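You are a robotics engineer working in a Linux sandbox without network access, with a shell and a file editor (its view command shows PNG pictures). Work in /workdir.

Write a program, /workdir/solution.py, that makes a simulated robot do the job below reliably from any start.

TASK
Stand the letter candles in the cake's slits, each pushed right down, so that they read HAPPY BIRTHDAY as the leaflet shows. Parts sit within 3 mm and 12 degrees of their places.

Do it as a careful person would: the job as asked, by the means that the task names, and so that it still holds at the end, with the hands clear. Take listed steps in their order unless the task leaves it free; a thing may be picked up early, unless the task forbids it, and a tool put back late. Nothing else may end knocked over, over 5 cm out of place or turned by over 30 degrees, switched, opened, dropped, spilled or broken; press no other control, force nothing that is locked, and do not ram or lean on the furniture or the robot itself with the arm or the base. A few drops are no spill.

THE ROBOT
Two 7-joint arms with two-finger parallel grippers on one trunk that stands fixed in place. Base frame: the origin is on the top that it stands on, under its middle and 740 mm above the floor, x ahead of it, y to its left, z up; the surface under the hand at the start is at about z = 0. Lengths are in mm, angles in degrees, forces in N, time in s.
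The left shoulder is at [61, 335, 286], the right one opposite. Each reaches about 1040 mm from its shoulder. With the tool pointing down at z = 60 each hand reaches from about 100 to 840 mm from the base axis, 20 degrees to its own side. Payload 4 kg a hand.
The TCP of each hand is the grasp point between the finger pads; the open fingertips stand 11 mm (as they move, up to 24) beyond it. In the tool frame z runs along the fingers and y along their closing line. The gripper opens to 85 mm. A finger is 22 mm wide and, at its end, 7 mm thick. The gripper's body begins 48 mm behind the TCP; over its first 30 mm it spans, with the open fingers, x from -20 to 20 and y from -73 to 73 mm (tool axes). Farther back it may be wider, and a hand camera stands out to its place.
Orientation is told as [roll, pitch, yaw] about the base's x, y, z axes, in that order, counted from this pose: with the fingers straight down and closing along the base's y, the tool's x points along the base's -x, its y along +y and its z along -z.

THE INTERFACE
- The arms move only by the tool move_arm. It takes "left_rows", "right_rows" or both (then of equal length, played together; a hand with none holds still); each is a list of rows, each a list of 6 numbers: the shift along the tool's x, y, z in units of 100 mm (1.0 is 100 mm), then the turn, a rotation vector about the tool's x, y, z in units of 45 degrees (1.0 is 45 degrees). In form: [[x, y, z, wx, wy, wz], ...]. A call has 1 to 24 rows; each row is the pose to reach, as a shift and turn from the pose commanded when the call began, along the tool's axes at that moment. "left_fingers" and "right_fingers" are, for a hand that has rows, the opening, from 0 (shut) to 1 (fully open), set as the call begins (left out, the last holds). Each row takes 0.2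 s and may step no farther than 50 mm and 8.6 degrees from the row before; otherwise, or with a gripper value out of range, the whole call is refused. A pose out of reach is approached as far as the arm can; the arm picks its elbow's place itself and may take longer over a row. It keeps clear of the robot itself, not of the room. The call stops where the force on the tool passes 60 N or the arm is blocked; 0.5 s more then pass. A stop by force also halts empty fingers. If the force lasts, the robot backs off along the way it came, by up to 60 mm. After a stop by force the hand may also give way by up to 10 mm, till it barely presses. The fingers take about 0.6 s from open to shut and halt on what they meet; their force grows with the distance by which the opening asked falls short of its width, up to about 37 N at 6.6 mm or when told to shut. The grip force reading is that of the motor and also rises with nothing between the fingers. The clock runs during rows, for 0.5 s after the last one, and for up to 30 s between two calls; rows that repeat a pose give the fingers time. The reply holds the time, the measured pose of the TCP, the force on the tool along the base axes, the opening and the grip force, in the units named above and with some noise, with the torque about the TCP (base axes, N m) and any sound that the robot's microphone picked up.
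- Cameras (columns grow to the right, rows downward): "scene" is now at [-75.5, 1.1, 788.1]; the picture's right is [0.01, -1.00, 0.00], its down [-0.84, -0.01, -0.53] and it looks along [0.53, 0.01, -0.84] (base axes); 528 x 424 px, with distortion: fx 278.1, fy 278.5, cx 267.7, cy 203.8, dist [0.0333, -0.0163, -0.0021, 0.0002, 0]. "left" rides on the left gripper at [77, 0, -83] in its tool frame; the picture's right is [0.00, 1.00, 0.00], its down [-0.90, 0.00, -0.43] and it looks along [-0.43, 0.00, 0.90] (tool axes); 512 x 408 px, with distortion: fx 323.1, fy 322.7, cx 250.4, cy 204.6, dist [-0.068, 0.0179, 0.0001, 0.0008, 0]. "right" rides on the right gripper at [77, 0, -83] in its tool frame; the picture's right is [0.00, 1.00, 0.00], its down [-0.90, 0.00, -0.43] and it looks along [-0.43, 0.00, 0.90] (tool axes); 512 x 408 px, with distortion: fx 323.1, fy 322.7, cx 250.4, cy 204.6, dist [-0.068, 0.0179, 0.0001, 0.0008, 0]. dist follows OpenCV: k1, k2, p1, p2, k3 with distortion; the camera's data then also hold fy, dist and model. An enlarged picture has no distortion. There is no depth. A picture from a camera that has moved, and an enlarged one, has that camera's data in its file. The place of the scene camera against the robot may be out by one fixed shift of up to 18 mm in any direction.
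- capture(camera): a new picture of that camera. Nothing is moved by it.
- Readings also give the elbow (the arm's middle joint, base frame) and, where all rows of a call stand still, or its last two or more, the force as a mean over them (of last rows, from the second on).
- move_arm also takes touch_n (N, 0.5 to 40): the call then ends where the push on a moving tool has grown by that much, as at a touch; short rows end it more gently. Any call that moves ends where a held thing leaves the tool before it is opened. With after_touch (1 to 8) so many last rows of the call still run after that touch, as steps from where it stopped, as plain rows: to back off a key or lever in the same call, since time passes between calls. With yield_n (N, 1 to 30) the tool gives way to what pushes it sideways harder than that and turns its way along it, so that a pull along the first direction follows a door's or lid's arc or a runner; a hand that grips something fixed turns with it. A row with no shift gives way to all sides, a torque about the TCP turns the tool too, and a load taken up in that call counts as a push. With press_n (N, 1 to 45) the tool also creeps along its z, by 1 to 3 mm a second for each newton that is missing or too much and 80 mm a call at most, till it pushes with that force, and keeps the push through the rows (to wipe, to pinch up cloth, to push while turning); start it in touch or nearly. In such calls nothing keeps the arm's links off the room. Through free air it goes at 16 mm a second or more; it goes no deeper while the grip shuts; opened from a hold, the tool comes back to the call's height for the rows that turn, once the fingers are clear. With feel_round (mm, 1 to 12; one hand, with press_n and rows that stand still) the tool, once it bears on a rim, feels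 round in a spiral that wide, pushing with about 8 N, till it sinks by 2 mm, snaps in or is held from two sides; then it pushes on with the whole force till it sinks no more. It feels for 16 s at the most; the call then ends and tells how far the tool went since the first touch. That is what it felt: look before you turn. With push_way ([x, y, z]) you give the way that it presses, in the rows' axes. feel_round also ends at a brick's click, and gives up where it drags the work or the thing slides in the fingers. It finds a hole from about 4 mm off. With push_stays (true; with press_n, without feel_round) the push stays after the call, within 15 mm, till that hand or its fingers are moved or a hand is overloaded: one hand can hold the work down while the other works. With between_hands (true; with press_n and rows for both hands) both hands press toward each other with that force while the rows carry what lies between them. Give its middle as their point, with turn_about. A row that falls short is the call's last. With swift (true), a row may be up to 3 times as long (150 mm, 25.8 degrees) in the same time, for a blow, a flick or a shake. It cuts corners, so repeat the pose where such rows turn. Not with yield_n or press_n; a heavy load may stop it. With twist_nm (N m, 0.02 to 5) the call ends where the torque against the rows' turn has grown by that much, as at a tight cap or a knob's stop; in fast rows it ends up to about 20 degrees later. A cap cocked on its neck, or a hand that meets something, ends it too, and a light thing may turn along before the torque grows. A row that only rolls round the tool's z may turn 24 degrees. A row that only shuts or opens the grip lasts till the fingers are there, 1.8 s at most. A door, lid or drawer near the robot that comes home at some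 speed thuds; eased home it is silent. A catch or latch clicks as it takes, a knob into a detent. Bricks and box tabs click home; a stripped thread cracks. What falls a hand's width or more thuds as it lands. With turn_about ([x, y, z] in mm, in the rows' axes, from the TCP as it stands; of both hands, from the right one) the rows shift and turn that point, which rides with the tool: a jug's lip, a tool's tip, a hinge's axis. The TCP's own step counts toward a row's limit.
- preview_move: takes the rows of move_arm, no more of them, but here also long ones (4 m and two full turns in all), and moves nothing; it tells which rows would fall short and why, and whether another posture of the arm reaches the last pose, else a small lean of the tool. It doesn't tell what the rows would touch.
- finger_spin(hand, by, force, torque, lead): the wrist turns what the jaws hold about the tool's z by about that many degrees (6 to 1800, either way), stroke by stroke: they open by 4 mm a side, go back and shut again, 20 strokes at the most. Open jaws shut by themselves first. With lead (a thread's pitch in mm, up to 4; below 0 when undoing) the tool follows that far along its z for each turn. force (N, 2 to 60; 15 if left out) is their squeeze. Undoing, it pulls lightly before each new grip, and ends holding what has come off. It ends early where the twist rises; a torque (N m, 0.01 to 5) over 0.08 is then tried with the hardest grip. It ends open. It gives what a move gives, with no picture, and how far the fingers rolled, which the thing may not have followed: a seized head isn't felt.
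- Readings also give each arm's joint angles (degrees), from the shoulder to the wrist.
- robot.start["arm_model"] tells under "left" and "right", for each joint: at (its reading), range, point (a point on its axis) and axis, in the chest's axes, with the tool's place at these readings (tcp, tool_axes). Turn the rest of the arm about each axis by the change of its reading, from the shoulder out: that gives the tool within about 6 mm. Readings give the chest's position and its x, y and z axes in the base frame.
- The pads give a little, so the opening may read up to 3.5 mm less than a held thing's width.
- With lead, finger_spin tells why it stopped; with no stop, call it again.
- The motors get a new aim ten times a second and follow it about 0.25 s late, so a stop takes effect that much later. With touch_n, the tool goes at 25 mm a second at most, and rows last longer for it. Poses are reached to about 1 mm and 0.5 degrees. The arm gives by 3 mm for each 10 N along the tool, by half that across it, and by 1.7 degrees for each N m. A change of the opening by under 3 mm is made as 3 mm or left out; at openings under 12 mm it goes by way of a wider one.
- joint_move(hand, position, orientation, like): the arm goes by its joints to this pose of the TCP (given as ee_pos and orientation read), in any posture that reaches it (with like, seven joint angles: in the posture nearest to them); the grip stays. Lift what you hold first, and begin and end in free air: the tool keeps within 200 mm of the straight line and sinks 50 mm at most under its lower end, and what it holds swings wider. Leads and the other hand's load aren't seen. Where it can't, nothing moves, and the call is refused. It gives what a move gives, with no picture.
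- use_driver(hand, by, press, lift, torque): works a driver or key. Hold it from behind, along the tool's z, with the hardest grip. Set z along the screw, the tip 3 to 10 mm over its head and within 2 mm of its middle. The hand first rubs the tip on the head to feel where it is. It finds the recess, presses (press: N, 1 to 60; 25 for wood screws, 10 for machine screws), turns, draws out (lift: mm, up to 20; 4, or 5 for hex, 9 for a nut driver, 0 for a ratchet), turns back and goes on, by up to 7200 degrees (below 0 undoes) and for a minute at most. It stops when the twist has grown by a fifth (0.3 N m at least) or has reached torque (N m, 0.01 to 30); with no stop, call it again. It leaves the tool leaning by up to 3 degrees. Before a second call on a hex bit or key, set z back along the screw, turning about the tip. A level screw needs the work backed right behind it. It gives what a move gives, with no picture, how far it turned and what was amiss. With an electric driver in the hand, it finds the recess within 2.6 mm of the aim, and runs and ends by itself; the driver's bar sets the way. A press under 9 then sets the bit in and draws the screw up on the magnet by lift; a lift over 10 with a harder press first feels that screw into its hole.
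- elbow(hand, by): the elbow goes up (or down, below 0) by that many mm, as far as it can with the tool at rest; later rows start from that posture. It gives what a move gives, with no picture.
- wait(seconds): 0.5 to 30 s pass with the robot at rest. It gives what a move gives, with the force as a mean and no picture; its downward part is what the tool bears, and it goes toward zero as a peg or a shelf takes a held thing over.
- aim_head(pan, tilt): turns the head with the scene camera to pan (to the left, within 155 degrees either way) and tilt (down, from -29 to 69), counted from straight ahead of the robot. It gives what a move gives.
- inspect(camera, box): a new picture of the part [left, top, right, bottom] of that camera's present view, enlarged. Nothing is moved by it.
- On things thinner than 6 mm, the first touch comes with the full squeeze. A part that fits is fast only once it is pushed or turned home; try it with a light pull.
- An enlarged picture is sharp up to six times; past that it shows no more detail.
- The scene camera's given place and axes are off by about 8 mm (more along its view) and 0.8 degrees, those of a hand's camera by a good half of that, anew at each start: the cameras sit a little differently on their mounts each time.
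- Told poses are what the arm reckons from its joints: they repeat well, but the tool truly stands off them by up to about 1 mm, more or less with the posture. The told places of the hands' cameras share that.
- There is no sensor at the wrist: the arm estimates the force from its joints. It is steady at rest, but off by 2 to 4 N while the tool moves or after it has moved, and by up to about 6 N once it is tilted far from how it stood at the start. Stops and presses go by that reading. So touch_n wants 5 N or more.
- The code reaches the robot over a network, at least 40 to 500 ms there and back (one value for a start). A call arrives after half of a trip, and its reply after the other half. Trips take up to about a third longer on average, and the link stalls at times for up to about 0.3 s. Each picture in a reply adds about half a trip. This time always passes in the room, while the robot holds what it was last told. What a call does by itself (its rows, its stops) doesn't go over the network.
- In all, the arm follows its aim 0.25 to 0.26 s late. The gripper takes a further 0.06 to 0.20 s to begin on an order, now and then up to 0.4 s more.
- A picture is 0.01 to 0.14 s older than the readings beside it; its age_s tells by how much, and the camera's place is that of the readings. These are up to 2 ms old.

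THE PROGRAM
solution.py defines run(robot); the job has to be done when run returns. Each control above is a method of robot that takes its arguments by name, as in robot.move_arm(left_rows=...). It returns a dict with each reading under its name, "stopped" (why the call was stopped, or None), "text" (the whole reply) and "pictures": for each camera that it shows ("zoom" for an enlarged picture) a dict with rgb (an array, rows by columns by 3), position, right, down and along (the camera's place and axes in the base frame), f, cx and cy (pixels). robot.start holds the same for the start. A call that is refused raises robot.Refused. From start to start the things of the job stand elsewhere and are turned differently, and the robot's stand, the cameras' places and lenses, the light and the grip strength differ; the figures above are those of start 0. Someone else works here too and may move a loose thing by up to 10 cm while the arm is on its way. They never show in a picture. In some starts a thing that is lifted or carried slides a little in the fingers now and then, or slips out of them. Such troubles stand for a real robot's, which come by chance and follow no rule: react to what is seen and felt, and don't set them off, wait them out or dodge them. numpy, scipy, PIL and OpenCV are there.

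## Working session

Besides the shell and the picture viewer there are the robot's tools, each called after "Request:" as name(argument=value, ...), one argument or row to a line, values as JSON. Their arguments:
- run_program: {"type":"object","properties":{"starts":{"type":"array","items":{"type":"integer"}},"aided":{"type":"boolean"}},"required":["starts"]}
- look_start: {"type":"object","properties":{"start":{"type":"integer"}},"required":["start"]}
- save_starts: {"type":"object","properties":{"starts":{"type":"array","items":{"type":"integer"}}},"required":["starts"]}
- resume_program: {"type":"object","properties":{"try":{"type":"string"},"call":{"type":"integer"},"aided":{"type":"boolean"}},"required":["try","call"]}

Start 0 reads:
time: 0.0
left_ee_pos: [438.9, 138.3, 296.3]
left_orientation: [0.0, 0.0, 0.1]
left_contact_force: [0.0, 0.0, 0.0]
left_moment: [0.0, 0.0, 0.0]
left_finger_gap: 85.2
left_finger_force: 0.0
left_joint angles: [6.8, 19.1, -27.6, 87.8, 9.0, 75.3, 144.6]
left_elbow: [194.1, 320.0, 684.0]
right_ee_pos: [413.2, -201.6, 340.3]
right_orientation: [0.0, 0.0, 0.1]
right_contact_force: [0.0, 0.0, 0.0]
right_moment: [0.0, 0.0, 0.0]
right_finger_gap: 85.2
right_finger_force: 0.0
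right_joint angles: [-30.8, 21.8, -71.9, 89.0, 20.8, 84.4, 138.1]
right_elbow: [185.3, -415.2, 679.1]
chest position: [0.0, -0.1, 285.9]
chest axes: [[1.0, 0.0004, 0.0], [-0.0004, 1.0, 0.0], [0.0, 0.0, 1.0]]
head pan, tilt: [0.8, 57.7]
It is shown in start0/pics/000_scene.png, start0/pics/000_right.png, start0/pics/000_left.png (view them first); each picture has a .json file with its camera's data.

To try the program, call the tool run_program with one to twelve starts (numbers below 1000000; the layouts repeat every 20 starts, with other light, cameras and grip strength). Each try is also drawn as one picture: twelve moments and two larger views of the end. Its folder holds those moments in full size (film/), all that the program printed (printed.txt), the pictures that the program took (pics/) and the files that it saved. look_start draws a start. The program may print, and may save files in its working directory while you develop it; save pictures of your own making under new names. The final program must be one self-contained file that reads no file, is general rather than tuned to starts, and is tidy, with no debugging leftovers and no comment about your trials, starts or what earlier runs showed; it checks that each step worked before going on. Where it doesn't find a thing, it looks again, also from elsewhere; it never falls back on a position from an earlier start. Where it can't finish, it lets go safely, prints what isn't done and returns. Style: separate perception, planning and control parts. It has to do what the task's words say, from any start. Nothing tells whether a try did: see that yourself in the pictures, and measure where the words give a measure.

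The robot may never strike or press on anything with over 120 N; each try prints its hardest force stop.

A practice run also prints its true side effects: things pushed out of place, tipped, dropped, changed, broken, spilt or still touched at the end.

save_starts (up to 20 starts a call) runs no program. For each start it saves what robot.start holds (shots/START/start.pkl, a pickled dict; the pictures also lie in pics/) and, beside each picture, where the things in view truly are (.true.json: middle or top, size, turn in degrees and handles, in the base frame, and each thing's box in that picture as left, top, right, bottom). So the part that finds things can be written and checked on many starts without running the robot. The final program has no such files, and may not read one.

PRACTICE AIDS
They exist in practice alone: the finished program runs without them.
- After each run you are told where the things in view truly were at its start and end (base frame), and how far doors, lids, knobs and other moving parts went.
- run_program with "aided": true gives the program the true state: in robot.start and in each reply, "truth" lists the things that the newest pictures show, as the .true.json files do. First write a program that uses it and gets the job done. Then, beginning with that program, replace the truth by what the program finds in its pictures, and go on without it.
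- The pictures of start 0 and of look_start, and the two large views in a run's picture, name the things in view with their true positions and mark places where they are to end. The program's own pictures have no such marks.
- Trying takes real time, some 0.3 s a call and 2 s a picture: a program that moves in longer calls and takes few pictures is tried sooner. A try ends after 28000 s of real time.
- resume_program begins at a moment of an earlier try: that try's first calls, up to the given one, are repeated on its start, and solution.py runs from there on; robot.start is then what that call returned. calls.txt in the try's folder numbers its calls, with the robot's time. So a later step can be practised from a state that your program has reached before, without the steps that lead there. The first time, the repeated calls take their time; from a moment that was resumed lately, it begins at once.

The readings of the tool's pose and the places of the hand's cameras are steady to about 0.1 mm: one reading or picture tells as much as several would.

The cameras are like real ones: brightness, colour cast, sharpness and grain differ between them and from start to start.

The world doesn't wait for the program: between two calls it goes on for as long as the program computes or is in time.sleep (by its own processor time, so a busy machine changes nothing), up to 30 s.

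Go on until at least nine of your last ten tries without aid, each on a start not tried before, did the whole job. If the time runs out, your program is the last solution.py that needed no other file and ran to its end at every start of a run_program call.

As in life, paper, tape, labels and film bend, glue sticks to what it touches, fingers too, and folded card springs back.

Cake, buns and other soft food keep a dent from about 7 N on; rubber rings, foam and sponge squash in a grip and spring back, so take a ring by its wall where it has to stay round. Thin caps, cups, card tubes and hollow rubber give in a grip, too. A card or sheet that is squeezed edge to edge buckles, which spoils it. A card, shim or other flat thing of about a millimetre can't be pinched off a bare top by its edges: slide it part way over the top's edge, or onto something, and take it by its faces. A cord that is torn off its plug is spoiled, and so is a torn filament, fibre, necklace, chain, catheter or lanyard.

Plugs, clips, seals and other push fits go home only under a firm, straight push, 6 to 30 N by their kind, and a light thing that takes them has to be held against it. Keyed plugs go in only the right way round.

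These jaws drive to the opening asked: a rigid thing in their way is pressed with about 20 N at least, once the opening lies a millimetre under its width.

```bash
cd /workdir; ls -laR . | head -50; cat start0/pics/*.json; nproc; free -g; python3 -c "import numpy, scipy, cv2, PIL, sys; print(sys.version, numpy.__version__, scipy.__version__, cv2.__version__, PIL.__version__)"; pip list 2>/dev/null
```

```text
.:
total 16
drwxr-xr-x  4 agent agent 4096 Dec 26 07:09 .
drwxr-xr-x 22 root  root  4096 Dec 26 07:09 ..
drwxr-xr-x  2 agent agent 4096 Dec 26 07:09 pics
drwxr-xr-x  3 agent agent 4096 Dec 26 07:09 start0

./pics:
total 8
drwxr-xr-x 2 agent agent 4096 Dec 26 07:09 .
drwxr-xr-x 4 agent agent 4096 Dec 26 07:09 ..

./start0:
total 12
drwxr-xr-x 3 agent agent 4096 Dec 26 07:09 .
drwxr-xr-x 4 agent agent 4096 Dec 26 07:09 ..
drwxr-xr-x 2 agent agent 4096 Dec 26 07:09 pics

./start0/pics:
total 892
drwxr-xr-x 2 agent agent   4096 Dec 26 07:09 .
drwxr-xr-x 3 agent agent   4096 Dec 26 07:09 ..
-rw-r--r-- 1 agent agent    271 Jan  1  1970 000_left.json
-rw-r--r-- 1 agent agent 257643 Jan  1  1970 000_left.png
-rw-r--r-- 1 agent agent    270 Jan  1  1970 000_right.json
-rw-r--r-- 1 agent agent 335214 Jan  1  1970 000_right.png
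-rw-r--r-- 1 agent agent    271 Jan  1  1970 000_scene.json
-rw-r--r-- 1 agent agent 297076 Jan  1  1970 000_scene.png
{"position": [362.1, 137.8, 378.3], "right": [-0.0007, 1.0, -0.0004], "down": [0.9027, 0.0008, 0.4301], "along": [0.4301, -0.0001, -0.9027], "f": 323.1, "cx": 250.4, "cy": 204.6, "fy": 322.7, "dist": [-0.068, 0.0179, 0.0001, 0.0008, 0], "model": "radial", "age_s": 0.023}{"position": [336.2, -201.3, 422.3], "right": [-0.0021, 1.0, -0.0003], "down": [0.9028, 0.002, 0.4302], "along": [0.4302, 0.0006, -0.9028], "f": 323.1, "cx": 250.4, "cy": 204.6, "fy": 322.7, "dist": [-0.068, 0.0179, 0.0001, 0.0008, 0], "model": "radial", "age_s": 0.015}{"position": [-75.5, 1.1, 788.1], "right": [0.0143, -0.9999, 0.0], "down": [-0.8448, -0.0121, -0.5349], "along": [0.5348, 0.0076, -0.8449], "f": 278.1, "cx": 267.7, "cy": 203.8, "fy": 278.5, "dist": [0.0333, -0.0163, -0.0021, 0.0002, 0], "model": "radial", "age_s": 0.02}2
               total        used        free      shared  buff/cache   available
Mem:               3           0           3           0           0           3
Swap:              0           0           0
3.13.15 (main, Aug  5 2026, 12:25:43) [GCC 15.3.0] 2.3.5 1.16.1 4.12.0 12.3.0
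```

View /workdir/start0/pics/000_scene.png

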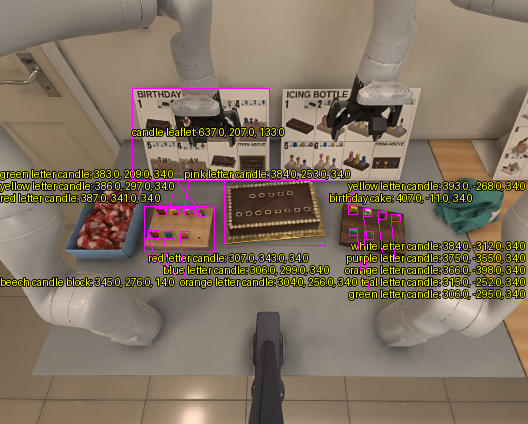

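View /workdir/start0/pics/000_right.png

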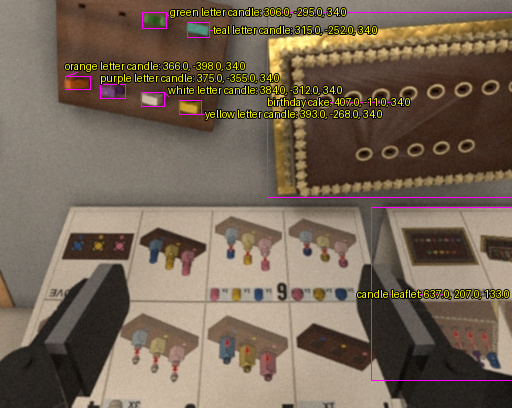

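View /workdir/start0/pics/000_left.png

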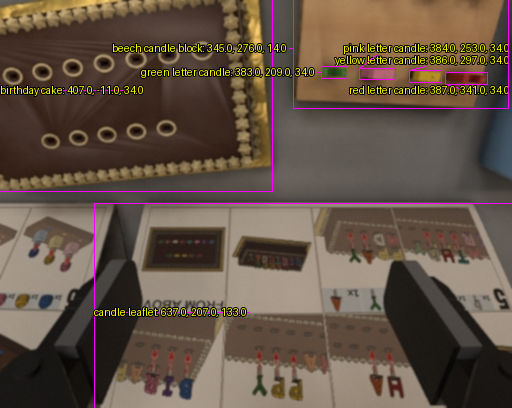

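Request:
save_starts(
  starts=[0,1,2,3,4,5,6,7,8,9,10,11,12,13,14,15,16,17,18,19],
)

```text
shots/0: start.pkl, pics/000_scene.true.json, pics/000_right.true.json, pics/000_left.true.json
shots/1: start.pkl, pics/000_scene.true.json, pics/000_right.true.json, pics/000_left.true.json
shots/2: start.pkl, pics/000_scene.true.json, pics/000_right.true.json, pics/000_left.true.json
shots/3: start.pkl, pics/000_scene.true.json, pics/000_right.true.json, pics/000_left.true.json
shots/4: start.pkl, pics/000_scene.true.json, pics/000_right.true.json, pics/000_left.true.json
shots/5: start.pkl, pics/000_scene.true.json, pics/000_right.true.json, pics/000_left.true.json
shots/6: start.pkl, pics/000_scene.true.json, pics/000_right.true.json, pics/000_left.true.json
shots/7: start.pkl, pics/000_scene.true.json, pics/000_right.true.json, pics/000_left.true.json
shots/8: start.pkl, pics/000_scene.true.json, pics/000_right.true.json, pics/000_left.true.json
shots/9: start.pkl, pics/000_scene.true.json, pics/000_right.true.json, pics/000_left.true.json
shots/10: start.pkl, pics/000_scene.true.json, pics/000_right.true.json, pics/000_left.true.json
shots/11: start.pkl, pics/000_scene.true.json, pics/000_right.true.json, pics/000_left.true.json
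shots/12: start.pkl, pics/000_scene.true.json, pics/000_right.true.json, pics/000_left.true.json
shots/13: start.pkl, pics/000_scene.true.json, pics/000_right.true.json, pics/000_left.true.json
shots/14: start.pkl, pics/000_scene.true.json, pics/000_right.true.json, pics/000_left.true.json
shots/15: start.pkl, pics/000_scene.true.json, pics/000_right.true.json, pics/000_left.true.json
shots/16: start.pkl, pics/000_scene.true.json, pics/000_right.true.json, pics/000_left.true.json
shots/17: start.pkl, pics/000_scene.true.json, pics/000_right.true.json, pics/000_left.true.json
shots/18: start.pkl, pics/000_scene.true.json, pics/000_right.true.json, pics/000_left.true.json
shots/19: start.pkl, pics/000_scene.true.json, pics/000_right.true.json, pics/000_left.true.json
```

```bash
cd /workdir; ls shots/0/pics; cat shots/0/pics/000_scene.true.json; echo; python3 -c "
import pickle
s=pickle.load(open('shots/0/start.pkl','rb'))
for k,v in s.items():
    if k=='pictures':
        for c,p in v.items(): print(c,{a:(b if a!='rgb' else b.shape) for a,b in p.items()})
    else: print(k,':',v)
"
```

```text
000_left.json
000_left.png
000_left.true.json
000_right.json
000_right.png
000_right.true.json
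000_scene.json
000_scene.png
000_scene.true.json
{"time_s": 0.0, "things": [{"name": "birthday cake", "centre": [407.0, -11.0, 34.0], "size": [320.0, 200.0, 68.0], "yaw": -85.0, "tilt": 0, "foot_top_z": [0.0, 68.0], "box": [224, 180, 325, 245]}, {"name": "red letter candle", "centre": [387.0, 341.0, 34.0], "size": [21.0, 8.0, 52.0], "yaw": -92.0, "tilt": 0, "foot_top_z": [8.0, 60.0], "box": [155, 208, 166, 215]}, {"name": "yellow letter candle", "centre": [386.0, 297.0, 34.0], "size": [21.0, 8.0, 52.0], "yaw": -92.0, "tilt": 0, "foot_top_z": [8.0, 60.0], "box": [169, 208, 178, 215]}, {"name": "pink letter candle", "centre": [384.0, 253.0, 34.0], "size": [22.0, 8.0, 52.0], "yaw": -92.0, "tilt": 0, "foot_top_z": [8.0, 60.0], "box": [184, 208, 194, 215]}, {"name": "green letter candle", "centre": [383.0, 209.0, 34.0], "size": [23.0, 8.0, 52.0], "yaw": -92.0, "tilt": 0, "foot_top_z": [8.0, 60.0], "box": [198, 209, 205, 216]}, {"name": "red letter candle", "centre": [307.0, 343.0, 34.0], "size": [21.0, 8.0, 52.0], "yaw": -92.0, "tilt": 0, "foot_top_z": [8.0, 60.0], "box": [148, 230, 159, 238]}, {"name": "blue letter candle", "centre": [306.0, 299.0, 34.0], "size": [21.0, 8.0, 52.0], "yaw": -92.0, "tilt": 0, "foot_top_z": [8.0, 60.0], "box": [163, 231, 173, 238]}, {"name": "orange letter candle", "centre": [304.0, 256.0, 34.0], "size": [22.0, 8.0, 52.0], "yaw": -92.0, "tilt": 0, "foot_top_z": [8.0, 60.0], "box": [180, 231, 189, 239]}, {"name": "yellow letter candle", "centre": [393.0, -268.0, 34.0], "size": [21.0, 8.0, 52.0], "yaw": -102.0, "tilt": 0, "foot_top_z": [8.0, 60.0], "box": [348, 205, 357, 214]}, {"name": "white letter candle", "centre": [384.0, -312.0, 34.0], "size": [21.0, 8.0, 52.0], "yaw": -102.0, "tilt": 0, "foot_top_z": [8.0, 60.0], "box": [363, 208, 371, 216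]}, {"name": "purple letter candle", "centre": [375.0, -355.0, 34.0], "size": [15.0, 8.0, 52.0], "yaw": -102.0, "tilt": 0, "foot_top_z": [8.0, 60.0], "box": [378, 211, 386, 219]}, {"name": "orange letter candle", "centre": [366.0, -398.0, 34.0], "size": [22.0, 8.0, 52.0], "yaw": -102.0, "tilt": 0, "foot_top_z": [8.0, 60.0], "box": [391, 214, 400, 221]}, {"name": "teal letter candle", "centre": [315.0, -252.0, 34.0], "size": [21.0, 8.0, 52.0], "yaw": -102.0, "tilt": 0, "foot_top_z": [8.0, 60.0], "box": [349, 228, 357, 235]}, {"name": "green letter candle", "centre": [306.0, -295.0, 34.0], "size": [23.0, 8.0, 52.0], "yaw": -102.0, "tilt": 0, "foot_top_z": [8.0, 60.0], "box": [364, 231, 373, 239]}, {"name": "candle leaflet", "centre": [637.0, 207.0, 133.0], "size": [420.0, 193.0, 265.0], "yaw": -90.0, "tilt": 0, "foot_top_z": [0.0, 265.0], "box": [132, 88, 269, 180]}, {"name": "beech candle block", "centre": [345.0, 276.0, 14.0], "size": [190.0, 140.0, 28.0], "yaw": -92.0, "tilt": 0, "foot_top_z": [0.0, 28.0], "box": [144, 206, 214, 251]}]}
stopped : None
text : time: 0.0
left_ee_pos: [438.9, 138.3, 296.3]
left_orientation: [0.0, 0.0, 0.1]
left_contact_force: [0.0, 0.0, 0.0]
left_moment: [0.0, 0.0, 0.0]
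left_finger_gap: 85.2
left_finger_force: 0.0
left_joint angles: [6.8, 19.1, -27.6, 87.8, 9.0, 75.3, 144.6]
left_elbow: [194.1, 320.0, 684.0]
right_ee_pos: [413.2, -201.6, 340.3]
right_orientation: [0.0, 0.0, 0.1]
right_contact_force: [0.0, 0.0, 0.0]
right_moment: [0.0, 0.0, 0.0]
right_finger_gap: 85.2
right_finger_force: 0.0
right_joint angles: [-30.8, 21.8, -71.9, 89.0, 20.8, 84.4, 138.1]
right_elbow: [185.3, -415.2, 679.1]
chest position: [0.0, -0.1, 285.9]
chest axes: [[1.0, 0.0004, 0.0], [-0.0004, 1.0, 0.0], [0.0, 0.0, 1.0]]
head pan, tilt: [0.8, 57.7]
time : 0.0
left_ee_pos : [438.9, 138.3, 296.3]
left_orientation : [0.0, 0.0, 0.1]
left_contact_force : [0.0, 0.0, 0.0]
left_moment : [0.0, 0.0, 0.0]
left_finger_gap : 85.2
left_finger_force : 0.0
left_joint angles : [6.8, 19.1, -27.6, 87.8, 9.0, 75.3, 144.6]
left_elbow : [194.1, 320.0, 684.0]
right_ee_pos : [413.2, -201.6, 340.3]
right_orientation : [0.0, 0.0, 0.1]
right_contact_force : [0.0, 0.0, 0.0]
right_moment : [0.0, 0.0, 0.0]
right_finger_gap : 85.2
right_finger_force : 0.0
right_joint angles : [-30.8, 21.8, -71.9, 89.0, 20.8, 84.4, 138.1]
right_elbow : [185.3, -415.2, 679.1]
chest position : [0.0, -0.1, 285.9]
chest axes : [[1.0, 0.0004, 0.0], [-0.0004, 1.0, 0.0], [0.0, 0.0, 1.0]]
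head pan, tilt : [0.8, 57.7]
scene {'position': array([-75.5,   1.1, 788.1]), 'right': array([ 0.0143, -0.9999,  0.    ]), 'down': array([-0.8448, -0.0121, -0.5349]), 'along': array([ 0.5348,  0.0076, -0.8449]), 'f': 278.1, 'cx': 267.7, 'cy': 203.8, 'fy': 278.5, 'dist': array([ 0.0333, -0.0163, -0.0021,  0.0002,  0.    ]), 'model': 'radial', 'age_s': 0.02, 'rgb': (424, 528, 3)}
right {'position': array([ 336.2, -201.3,  422.3]), 'right': array([-2.1e-03,  1.0e+00, -3.0e-04]), 'down': array([0.9028, 0.002 , 0.4302]), 'along': array([ 4.302e-01,  6.000e-04, -9.028e-01]), 'f': 323.1, 'cx': 250.4, 'cy': 204.6, 'fy': 322.7, 'dist': array([-0.068 ,  0.0179,  0.0001,  0.0008,  0.    ]), 'model': 'radial', 'age_s': 0.015, 'rgb': (408, 512, 3)}
left {'position': array([362.1, 137.8, 378.3]), 'right': array([-7.e-04,  1.e+00, -4.e-04]), 'down': array([9.027e-01, 8.000e-04, 4.301e-01]), 'along': array([ 4.301e-01, -1.000e-04, -9.027e-01]), 'f': 323.1, 'cx': 250.4, 'cy': 204.6, 'fy': 322.7, 'dist': array([-0.068 ,  0.0179,  0.0001,  0.0008,  0.    ]), 'model': 'radial', 'age_s': 0.023, 'rgb': (408, 512, 3)}
arm_model : {'left': {'at': [6.82, 19.08, -27.58, 87.83, 8.97, 75.27, 144.58], 'range': [[-175.0, 175.0], [-126.0, 126.0], [-175.0, 175.0], [2.0, 145.0], [-175.0, 175.0], [-117.0, 117.0], [-175.0, 175.0]], 'point': [[60.0, 330.0, -128.3], [60.6, 335.3, 0.0], [129.7, 333.5, 198.9], [194.5, 320.1, 398.6], [355.4, 198.0, 346.7], [438.9, 138.5, 319.8], [438.8, 138.3, 152.4]], 'axis': [[0.0, 0.0, -1.0], [0.1188, 0.9929, 0.0], [0.3246, -0.0388, 0.9451], [0.5397, 0.8282, -0.1513], [0.7885, -0.5602, -0.2538], [0.5791, 0.8153, -0.0005], [0.0001, -0.0007, -1.0]], 'slides': [False, False, False, False, False, False, False], 'tcp': [438.8, 138.2, 10.3], 'tool_axes': [[-1.0, -0.0006, -0.0001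], [-0.0006, 1.0, -0.0007], [0.0001, -0.0007, -1.0]]}, 'right': {'at': [-30.76, 21.84, -71.9, 88.96, 20.84, 84.36, 138.13], 'range': [[-175.0, 175.0], [-126.0, 126.0], [-175.0, 175.0], [2.0, 145.0], [-175.0, 175.0], [-117.0, 117.0], [-175.0, 175.0]], 'point': [[60.0, -330.0, -128.3], [57.3, -334.6, 0.0], [121.2, -380.1, 195.3], [184.7, -415.6, 392.9], [335.0, -272.2, 374.5], [413.2, -201.6, 364.1], [413.1, -201.6, 196.6]], 'axis': [[0.0, 0.0, 1.0], [0.5115, 0.8593, 0.0], [-0.3196, 0.1902, -0.9282], [-0.5993, 0.7182, 0.3536], [-0.7396, -0.6657, 0.0987], [-0.669, 0.7432, -0.0004], [0.0, 0.0006, 1.0]], 'slides': [False, False, False, False, False, False, False], 'tcp': [413.1, -201.6, 54.6], 'tool_axes': [[-1.0, -0.0021, 0.0], [-0.0021, 1.0, -0.0006], [0.0, -0.0006, -1.0]]}}
```

```bash
cd /workdir; mkdir -p my; python3 -c "
import cv2, numpy as np
for g in range(4):
    ims=[cv2.imread(f'shots/{i}/pics/000_scene.png') for i in range(g*6,min(20,g*6+6))]
    while len(ims)<6: ims.append(ims[0]*0)
    im=np.vstack([np.hstack(ims[:3]),np.hstack(ims[3:])])
    cv2.imwrite(f'my/scenes{g}.png',im)
"
```

```text
(no output)
```

View /workdir/my/scenes0.png

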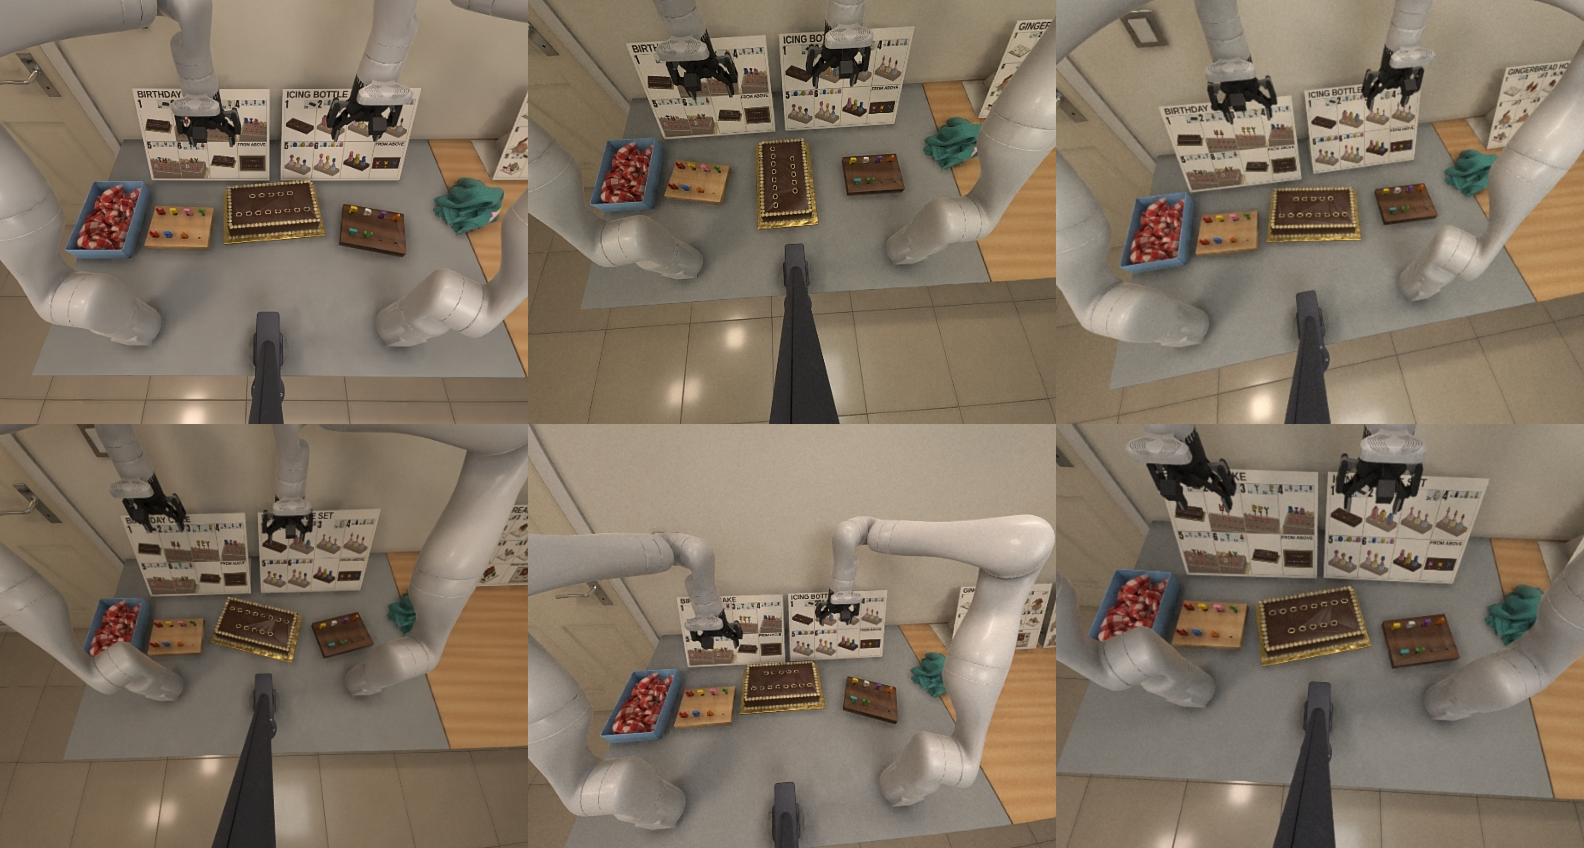

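View /workdir/my/scenes1.png

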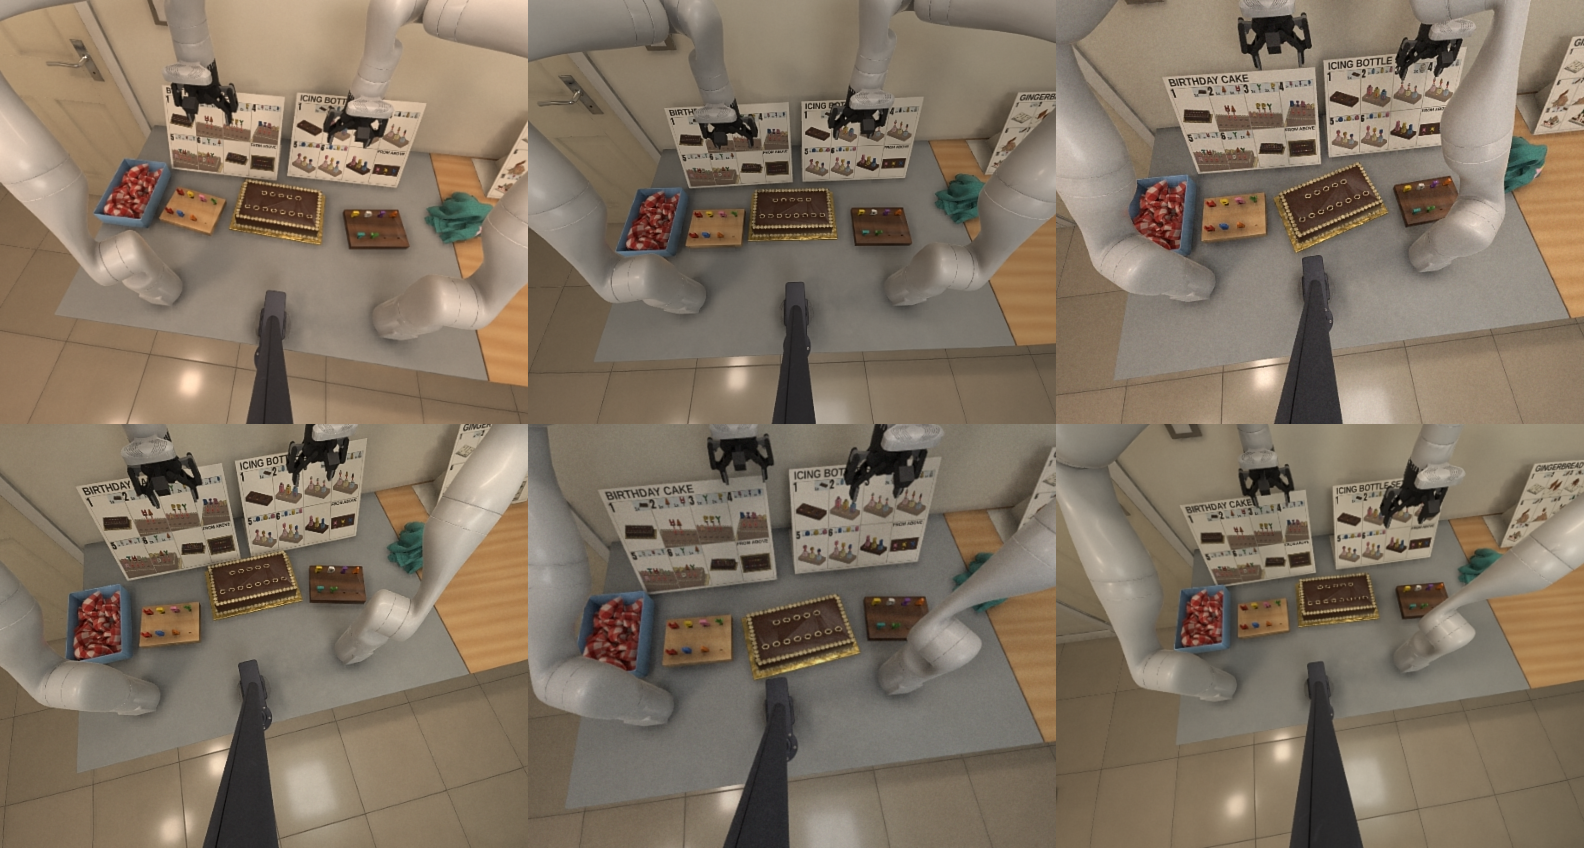

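```bash
cd /workdir; python3 -c "
import json,pickle
for i in range(20):
    s=pickle.load(open(f'shots/{i}/start.pkl','rb'))
    th={}
    for c in ['scene','left','right']:
        for t in json.load(open(f'shots/{i}/pics/000_{c}.true.json'))['things']:
            th[(t['name'],tuple(t['centre']))]=t
    print(i, s['left_ee_pos'], s['right_ee_pos'], s['chest position'], s['head pan, tilt'], s['pictures']['scene']['rgb'].shape, round(s['pictures']['scene']['f']), s['pictures']['left']['rgb'].shape, round(s['pictures']['left']['f']))
    print('   ', [(t['name'],t['centre'],t['size'],t['yaw']) for t in th.values() if 'letter' not in t['name']])
    print('   ', ' '.join('%s(%d,%d,%d|%d,%d)'%(t['name'].split()[0],*t['centre'],t['size'][0],t['yaw']) for t in th.values() if 'letter' in t['name']))
"
```

```text
0 [438.9, 138.3, 296.3] [413.2, -201.6, 340.3] [0.0, -0.1, 285.9] [0.8, 57.7] (424, 528, 3) 278 (408, 512, 3) 323
    [('birthday cake', [407.0, -11.0, 34.0], [320.0, 200.0, 68.0], -85.0), ('candle leaflet', [637.0, 207.0, 133.0], [420.0, 193.0, 265.0], -90.0), ('beech candle block', [345.0, 276.0, 14.0], [190.0, 140.0, 28.0], -92.0)]
    red(387,341,34|21,-92) yellow(386,297,34|21,-92) pink(384,253,34|22,-92) green(383,209,34|23,-92) red(307,343,34|21,-92) blue(306,299,34|21,-92) orange(304,256,34|22,-92) yellow(393,-268,34|21,-102) white(384,-312,34|21,-102) purple(375,-355,34|15,-102) orange(366,-398,34|22,-102) teal(315,-252,34|21,-102) green(306,-295,34|23,-102)
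1 [422.4, 181.8, 306.1] [441.3, -128.6, 301.2] [-0.0, -0.2, 285.7] [-4.1, 67.4] (424, 528, 3) 245 (408, 512, 3) 323
    [('birthday cake', [314.0, 20.0, 34.0], [320.0, 200.0, 68.0], -179.0), ('icing leaflet', [637.0, -203.0, 133.0], [420.0, 193.0, 265.0], -90.0), ('candle leaflet', [631.0, 257.0, 133.0], [420.0, 193.0, 265.0], -89.0)]
    red(385,373,34|21,-101) yellow(376,329,34|21,-101) pink(368,286,34|22,-101) green(360,243,34|23,-101) red(306,387,34|21,-101) blue(298,344,34|21,-101) orange(290,301,34|22,-101) yellow(363,-219,34|21,-90) white(363,-264,34|21,-90) purple(363,-308,34|15,-90) orange(363,-352,34|22,-90) teal(283,-219,34|21,-90) green(283,-263,34|23,-90)
2 [454.7, 71.1, 371.7] [460.2, -289.6, 359.4] [-0.0, 0.2, 285.9] [-10.3, 58.2] (424, 528, 3) 251 (408, 512, 3) 323
    [('birthday cake', [354.0, -64.0, 34.0], [320.0, 200.0, 68.0], -99.0), ('icing leaflet', [637.0, -303.0, 133.0], [420.0, 193.0, 265.0], -90.0), ('candle leaflet', [622.0, 165.0, 133.0], [420.0, 193.0, 265.0], -91.0)]
    red(376,292,34|21,-94) yellow(373,248,34|21,-94) pink(369,203,34|22,-94) green(366,160,34|23,-94) red(296,298,34|21,-94) blue(293,254,34|21,-94) orange(290,210,34|22,-94) yellow(381,-333,34|21,-92) white(379,-378,34|21,-92) purple(378,-421,34|15,-92) orange(376,-465,34|22,-92) teal(301,-330,34|21,-92) green(299,-374,34|23,-92)
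3 [466.1, 278.5, 317.1] [452.3, -81.3, 276.2] [0.1, -0.0, 285.9] [-1.4, 64.6] (424, 528, 3) 217 (408, 512, 3) 323Traceback (most recent call last):
  File "<string>", line 10, in <module>
    print('   ', [(t['name'],t['centre'],t['size'],t['yaw']) for t in th.values() if 'letter' not in t['name']])
                                         ~^^^^^^^^
KeyError: 'size'
```

```bash
cd /workdir; python3 -c "
import json,pickle
for i in range(20):
    s=pickle.load(open(f'shots/{i}/start.pkl','rb'))
    th={}
    for c in ['scene','left','right']:
        for t in json.load(open(f'shots/{i}/pics/000_{c}.true.json'))['things']:
            th[(t['name'],tuple(t.get('centre',[0])))]=t
    print(i, s['left_ee_pos'], s['right_ee_pos'], s['head pan, tilt'], round(s['pictures']['scene']['f']), s['pictures']['scene']['position'])
    print('   ', [(t['name'],t.get('centre'),t.get('yaw')) if 'size' in t else t for t in th.values() if 'letter' not in t['name']])
    print('   ', ' '.join('%s(%d,%d|%d,%d)'%(t['name'].split()[0][:3],*t['centre'][:2],t['size'][0],t['yaw']) for t in th.values() if 'letter' in t['name'] and 'size' in t))
"
```

```text
0 [438.9, 138.3, 296.3] [413.2, -201.6, 340.3] [0.8, 57.7] 278 [-75.5   1.1 788.1]
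    [('birthday cake', [407.0, -11.0, 34.0], -85.0), ('candle leaflet', [637.0, 207.0, 133.0], -90.0), ('beech candle block', [345.0, 276.0, 14.0], -92.0)]
    red(387,341|21,-92) yel(386,297|21,-92) pin(384,253|22,-92) gre(383,209|23,-92) red(307,343|21,-92) blu(306,299|21,-92) ora(304,256|22,-92) yel(393,-268|21,-102) whi(384,-312|21,-102) pur(375,-355|15,-102) ora(366,-398|22,-102) tea(315,-252|21,-102) gre(306,-295|23,-102)
1 [422.4, 181.8, 306.1] [441.3, -128.6, 301.2] [-4.1, 67.4] 245 [-91.5  -4.9 775.1]
    [('birthday cake', [314.0, 20.0, 34.0], -179.0), ('icing leaflet', [637.0, -203.0, 133.0], -90.0), ('candle leaflet', [631.0, 257.0, 133.0], -89.0)]
    red(385,373|21,-101) yel(376,329|21,-101) pin(368,286|22,-101) gre(360,243|23,-101) red(306,387|21,-101) blu(298,344|21,-101) ora(290,301|22,-101) yel(363,-219|21,-90) whi(363,-264|21,-90) pur(363,-308|15,-90) ora(363,-352|22,-90) tea(283,-219|21,-90) gre(283,-263|23,-90)
2 [454.7, 71.1, 371.7] [460.2, -289.6, 359.4] [-10.3, 58.2] 251 [-77.7 -15.  787.2]
    [('birthday cake', [354.0, -64.0, 34.0], -99.0), ('icing leaflet', [637.0, -303.0, 133.0], -90.0), ('candle leaflet', [622.0, 165.0, 133.0], -91.0)]
    red(376,292|21,-94) yel(373,248|21,-94) pin(369,203|22,-94) gre(366,160|23,-94) red(296,298|21,-94) blu(293,254|21,-94) ora(290,210|22,-94) yel(381,-333|21,-92) whi(379,-378|21,-92) pur(378,-421|15,-92) ora(376,-465|22,-92) tea(301,-330|21,-92) gre(299,-374|23,-92)
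3 [466.1, 278.5, 317.1] [452.3, -81.3, 276.2] [-1.4, 64.6] 217 [-86.7  -1.9 778.4]
    [('birthday cake', [273.0, 23.0, 34.0], 73.0), ('icing leaflet', [537.0, -203.0, 133.0], -90.0), ('candle leaflet', [534.0, 261.0, 133.0], -89.0), {'name': 'light switch rocker', 'centre': [634.0, 420.0, 453.0], 'handles': [[635.0, 420.0, 433.0]], 'moves': 'turns', 'axis': [0.0, -1.0, 0.0], 'pivot': [636.0, 420.0, 453.0], 'now': 7.0, 'shut_open': [-7.0, 7.0]}, ('beech candle block', [244.0, 326.0, 14.0], -89.0)]
    red(283,393|21,-89) yel(283,349|21,-89) pin(284,304|22,-89) red(203,391|21,-89) blu(203,347|21,-89) ora(204,303|22,-89) yel(259,-223|21,-77) whi(269,-266|21,-77) ora(290,-352|22,-77) tea(181,-242|21,-77) gre(192,-285|23,-77)
4 [421.3, 183.8, 270.3] [504.9, -201.4, 270.2] [-3.3, 44.9] 223 [-58.6  -5.9 808.9]
    [('birthday cake', [413.0, -2.0, 34.0], -90.0), ('icing leaflet', [637.0, -253.0, 133.0], -90.0), ('candle leaflet', [634.0, 190.0, 133.0], -90.0)]
    red(388,343|21,-90) yel(388,299|21,-90) pin(388,255|22,-90) gre(388,211|23,-90) red(308,343|21,-90) blu(308,299|21,-90) ora(308,255|22,-90) yel(397,-290|21,-110) whi(382,-332|21,-110) pur(367,-373|15,-110) ora(352,-415|22,-110) tea(322,-263|21,-110) gre(307,-305|23,-110)
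5 [381.0, 257.0, 334.7] [366.7, -85.1, 365.6] [2.5, 65.9] 278 [-88.9   3.1 776.9]
    [('birthday cake', [267.0, 35.0, 34.0], 104.0), ('candle leaflet', [527.0, 242.0, 133.0], -88.0), ('icing leaflet', [537.0, -203.0, 133.0], -90.0)]
    red(288,393|21,-90) yel(288,349|21,-90) pin(288,305|22,-90) gre(288,261|23,-90) red(208,393|21,-90) blu(208,349|21,-90) ora(208,305|22,-90) yel(259,-210|21,-79) whi(267,-254|21,-79) pur(275,-297|15,-79) ora(283,-340|22,-79) tea(180,-225|21,-79) gre(188,-268|23,-79)
6 [406.2, 215.7, 369.2] [437.2, -142.6, 310.4] [7.7, 58.8] 255 [-78.   11.1 786.3]
    [('birthday cake', [373.0, 21.0, 34.0], -93.0), ('icing leaflet', [637.0, -203.0, 133.0], -90.0), ('candle leaflet', [607.0, 256.0, 133.0], -90.0)]
    red(383,380|21,-100) yel(375,337|21,-100) pin(368,293|22,-100) gre(360,250|23,-100) red(304,394|21,-100) blu(296,350|21,-100) ora(289,307|22,-100) yel(376,-239|21,-82) whi(382,-283|21,-82) pur(388,-326|15,-82) ora(394,-370|22,-82) tea(297,-250|21,-82) gre(303,-294|23,-82)
7 [429.8, 162.3, 287.8] [424.7, -176.2, 316.1] [-1.3, 60.4] 232 [-79.7  -1.9 784.2]
    [('birthday cake', [338.0, 2.0, 34.0], -91.0), ('candle leaflet', [579.0, 210.0, 133.0], -88.0), ('icing leaflet', [587.0, -253.0, 133.0], -90.0)]
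    red(333,341|21,-91) yel(332,298|21,-91) pin(332,253|22,-91) gre(331,209|23,-91) red(253,343|21,-91) blu(252,299|21,-91) ora(252,255|22,-91) yel(318,-246|21,-92) whi(317,-290|21,-92) pur(315,-334|15,-92) ora(313,-378|22,-92) tea(238,-243|21,-92) gre(237,-287|23,-92)
8 [459.2, 23.1, 371.2] [480.8, -336.9, 288.5] [-6.8, 65.5] 268 [-88.5  -8.5 777.4]
    [('birthday cake', [256.0, -73.0, 34.0], -73.0), ('icing leaflet', [537.0, -303.0, 133.0], -90.0), ('candle leaflet', [517.0, 145.0, 133.0], -91.0)]
    red(288,293|21,-90) yel(288,249|21,-90) pin(288,205|22,-90) gre(288,161|23,-90) red(208,293|21,-90) blu(208,249|21,-90) ora(208,205|22,-90) yel(265,-319|21,-87) whi(268,-363|21,-87) pur(270,-407|15,-87) ora(273,-451|22,-87) tea(185,-324|21,-87) gre(188,-368|23,-87)
9 [452.5, 81.4, 328.8] [467.8, -276.8, 307.8] [-13.2, 68.8] 244 [-95.5 -15.2 773.4]
    [('birthday cake', [366.0, -72.0, 34.0], -89.0), ('icing leaflet', [587.0, -303.0, 133.0], -90.0), ('candle leaflet', [587.0, 157.0, 133.0], -90.0)]
    red(325,286|21,-97) yel(320,242|21,-97) pin(314,198|22,-97) gre(308,155|23,-97) red(246,296|21,-97) blu(240,252|21,-97) ora(235,209|22,-97) yel(352,-311|21,-105) whi(341,-354|21,-105) pur(329,-396|15,-105) ora(318,-438|22,-105) tea(275,-290|21,-105) gre(264,-333|23,-105)
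10 [542.6, 22.6, 287.9] [382.6, -254.3, 352.4] [-7.7, 67.1] 274 [-91.6  -9.3 775.3]
    [('birthday cake', [220.0, -79.0, 34.0], -82.0), ('candle leaflet', [517.0, 181.0, 133.0], -88.0), ('icing leaflet', [537.0, -303.0, 133.0], -90.0)]
    red(276,280|21,-92) yel(275,236|21,-92) pin(274,192|22,-92) gre(273,148|23,-92) red(196,282|21,-92) blu(195,238|21,-92) ora(194,194|22,-92) yel(283,-322|21,-97) whi(278,-366|21,-97) pur(273,-409|15,-97) ora(267,-453|22,-97) tea(204,-312|21,-97) gre(198,-356|23,-97)
11 [539.4, 64.1, 308.1] [358.0, -287.7, 350.8] [-8.7, 67.9] 216 [-93.  -10.2 774.4]
    [('birthday cake', [338.0, -116.0, 34.0], -92.0), ('candle leaflet', [576.0, 160.0, 133.0], -88.0), {'name': 'light switch rocker', 'centre': [685.0, 270.0, 453.0], 'handles': [[685.0, 270.0, 433.0]], 'moves': 'turns', 'axis': [0.0, -1.0, 0.0], 'pivot': [686.0, 270.0, 453.0], 'now': 7.0, 'shut_open': [-7.0, 7.0]}, ('icing leaflet', [587.0, -353.0, 133.0], -90.0)]
    red(338,243|21,-90) yel(338,199|21,-90) pin(338,155|22,-90) red(258,243|21,-90) blu(258,199|21,-90) ora(258,155|22,-90) yel(325,-397|21,-94) whi(322,-441|21,-94) pur(319,-485|15,-94) ora(316,-528|22,-94) tea(245,-391|21,-94) gre(242,-435|23,-94)
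12 [422.0, 182.7, 306.9] [467.5, -277.3, 344.0] [1.3, 67.5] 274 [-91.6   1.5 774.9]
    [('birthday cake', [335.0, -27.0, 34.0], -102.0), ('candle leaflet', [587.0, 207.0, 133.0], -90.0), ('icing leaflet', [587.0, -253.0, 133.0], -90.0)]
    red(336,360|21,-87) yel(338,317|21,-87) pin(341,272|22,-87) gre(344,229|23,-87) red(256,356|21,-87) blu(259,312|21,-87) ora(261,268|22,-87) yel(310,-276|21,-74) whi(322,-318|21,-74) pur(334,-361|15,-74) ora(346,-403|22,-74) tea(233,-298|21,-74) gre(245,-340|23,-74)
13 [386.0, 249.9, 315.6] [447.9, -103.5, 301.8] [-1.4, 60.9] 260 [-80.6  -1.9 783.5]
    [('birthday cake', [296.0, 13.0, 34.0], -91.0), ('icing leaflet', [537.0, -203.0, 133.0], -90.0), ('candle leaflet', [529.0, 248.0, 133.0], -89.0)]
    red(281,393|21,-84) yel(286,350|21,-84) pin(291,305|22,-84) gre(296,262|23,-84) red(202,384|21,-84) blu(207,341|21,-84) ora(211,297|22,-84) yel(256,-219|21,-86) whi(259,-263|21,-86) pur(262,-307|15,-86) ora(266,-351|22,-86) tea(176,-225|21,-86) gre(179,-269|23,-86)
14 [455.5, 67.5, 372.8] [364.1, -281.2, 352.6] [-9.6, 64.9] 265 [-88.1 -12.2 778.1]
    [('birthday cake', [309.0, -90.0, 34.0], 20.0), ('walnut candle block', [323.0, -385.0, 14.0], -94.0), ('candle leaflet', [624.0, 209.0, 133.0], -89.0)]
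    red(365,278|21,-87) yel(367,235|21,-87) pin(369,190|22,-87) gre(372,146|23,-87) red(285,274|21,-87) blu(287,230|21,-87) ora(289,186|22,-87) yel(368,-322|21,-94) whi(365,-366|21,-94) pur(362,-410|15,-94) ora(359,-453|22,-94) tea(288,-316|21,-94) gre(285,-360|23,-94)
15 [408.3, 211.5, 354.9] [436.2, -147.1, 325.6] [-2.7, 65.4] 282 [-88.1  -3.4 777.5]
    [('birthday cake', [262.0, -21.0, 34.0], -91.0), ('icing leaflet', [537.0, -253.0, 133.0], -90.0), ('candle leaflet', [517.0, 267.0, 133.0], -93.0)]
    red(283,360|21,-84) yel(287,316|21,-84) pin(292,272|22,-84) gre(296,229|23,-84) red(203,352|21,-84) blu(208,308|21,-84) ora(212,264|22,-84) yel(251,-260|21,-86) whi(254,-304|21,-86) pur(257,-348|15,-86) ora(260,-391|22,-86) tea(171,-266|21,-86) gre(174,-310|23,-86)
16 [490.5, 234.6, 283.3] [431.2, -158.5, 362.1] [6.1, 60.8] 254 [-80.8   8.4 783.6]
    [('birthday cake', [393.0, 14.0, 34.0], -91.0), ('candle leaflet', [627.0, 238.0, 133.0], -89.0), ('beech candle block', [338.0, 316.0, 14.0], -84.0)]
    red(370,386|21,-84) yel(375,342|21,-84) pin(380,298|22,-84) gre(385,255|23,-84) red(291,377|21,-84) blu(296,333|21,-84) ora(300,290|22,-84) yel(362,-205|21,-73) whi(375,-247|21,-73) pur(388,-289|15,-73) ora(401,-331|22,-73) tea(286,-228|21,-73) gre(298,-271|23,-73)
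17 [472.8, 266.9, 267.0] [442.8, -124.2, 297.1] [-0.6, 62.7] 275 [-83.4  -0.8 781. ]
    [('birthday cake', [338.0, 5.0, 34.0], 168.0), ('candle leaflet', [630.0, 252.0, 133.0], -91.0), ('beech candle block', [343.0, 327.0, 14.0], -105.0)]
    red(399,381|21,-105) yel(388,339|21,-105) pin(376,295|22,-105) gre(365,253|23,-105) red(321,401|21,-105) blu(310,358|21,-105) ora(299,316|22,-105) yel(373,-250|21,-91) whi(373,-294|21,-91) pur(372,-338|15,-91) ora(371,-382|22,-91) tea(293,-248|21,-91) gre(293,-292|23,-91)
18 [458.8, 18.5, 368.0] [469.0, -403.6, 275.1] [-14.9, 63.5] 216 [-87.4 -19.4 779.9]
    [('birthday cake', [289.0, -93.0, 34.0], -178.0), ('icing leaflet', [637.0, -353.0, 133.0], -90.0), ('walnut candle block', [331.0, -422.0, 14.0], -88.0), ('candle leaflet', [624.0, 95.0, 133.0], -92.0), {'name': 'light switch rocker', 'centre': [734.0, 270.0, 453.0], 'handles': [[735.0, 270.0, 433.0]], 'moves': 'turns', 'axis': [0.0, -1.0, 0.0], 'pivot': [736.0, 270.0, 453.0], 'now': 7.0, 'shut_open': [-7.0, 7.0]}]
    red(369,239|21,-88) yel(370,195|21,-88) pin(371,150|22,-88) gre(372,107|23,-88) red(289,236|21,-88) blu(290,192|21,-88) ora(291,148|22,-88) yel(369,-355|21,-88) whi(370,-399|21,-88) pur(372,-443|15,-88) ora(374,-487|22,-88)
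19 [459.7, 10.7, 371.9] [496.0, -521.5, 317.4] [-12.1, 60.4] 268 [-81.5 -16.9 784.2]
    [('birthday cake', [264.0, -100.0, 34.0], -91.0), ('icing leaflet', [537.0, -353.0, 133.0], -90.0), ('candle leaflet', [510.0, 95.0, 133.0], -89.0)]
    red(282,241|21,-97) yel(277,198|21,-97) pin(271,153|22,-97) gre(266,110|23,-97) red(202,251|21,-97) blu(197,207|21,-97) ora(192,163|22,-97) yel(270,-348|21,-96) whi(266,-392|21,-96) pur(262,-436|15,-96) ora(258,-480|22,-96) tea(191,-341|21,-96) gre(187,-385|23,-96)
```

Request:
look_start(
  start=1,
)

```text
time: 0.0
left_ee_pos: [422.4, 181.8, 306.1]
left_orientation: [0.0, 0.0, 0.0]
left_contact_force: [0.0, 0.0, 0.0]
left_moment: [0.0, 0.0, 0.0]
left_finger_gap: 85.1
left_finger_force: 0.1
left_joint angles: [-10.0, 16.5, -42.2, 91.9, 11.3, 76.0, 146.2]
left_elbow: [172.1, 357.1, 691.0]
right_ee_pos: [441.3, -128.6, 301.2]
right_orientation: [0.0, 0.0, 0.0]
right_contact_force: [0.0, 0.0, 0.0]
right_moment: [0.0, 0.0, 0.0]
right_finger_gap: 85.1
right_finger_force: 0.0
right_joint angles: [1.8, 21.6, -37.5, 85.6, 13.3, 77.3, 139.8]
right_elbow: [211.9, -331.9, 678.1]
chest position: [-0.0, -0.2, 285.7]
chest axes: [[1.0, 0.0004, 0.0], [-0.0004, 1.0, 0.0], [0.0, 0.0, 1.0]]
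head pan, tilt: [-4.1, 67.4]
pictures: runs/002_start1/pics/000_scene.png, runs/002_start1/pics/000_right.png, runs/002_start1/pics/000_left.png
```

View /workdir/runs/002_start1/pics/000_scene.png

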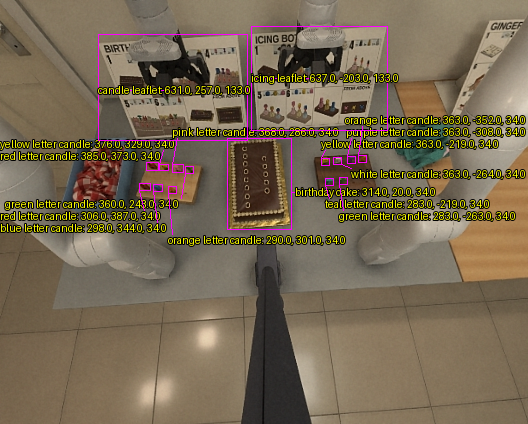

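```bash
cd /workdir; python3 -c "
import cv2, numpy as np
ims=[np.hstack([cv2.imread(f'shots/{i}/pics/000_right.png'),cv2.imread(f'shots/{i}/pics/000_left.png')]) for i in (1,3,8,19)]
im=np.vstack([np.hstack(ims[:2]),np.hstack(ims[2:])])
cv2.imwrite(f'my/hands0.png',im)
"
```

```text
(no output)
```

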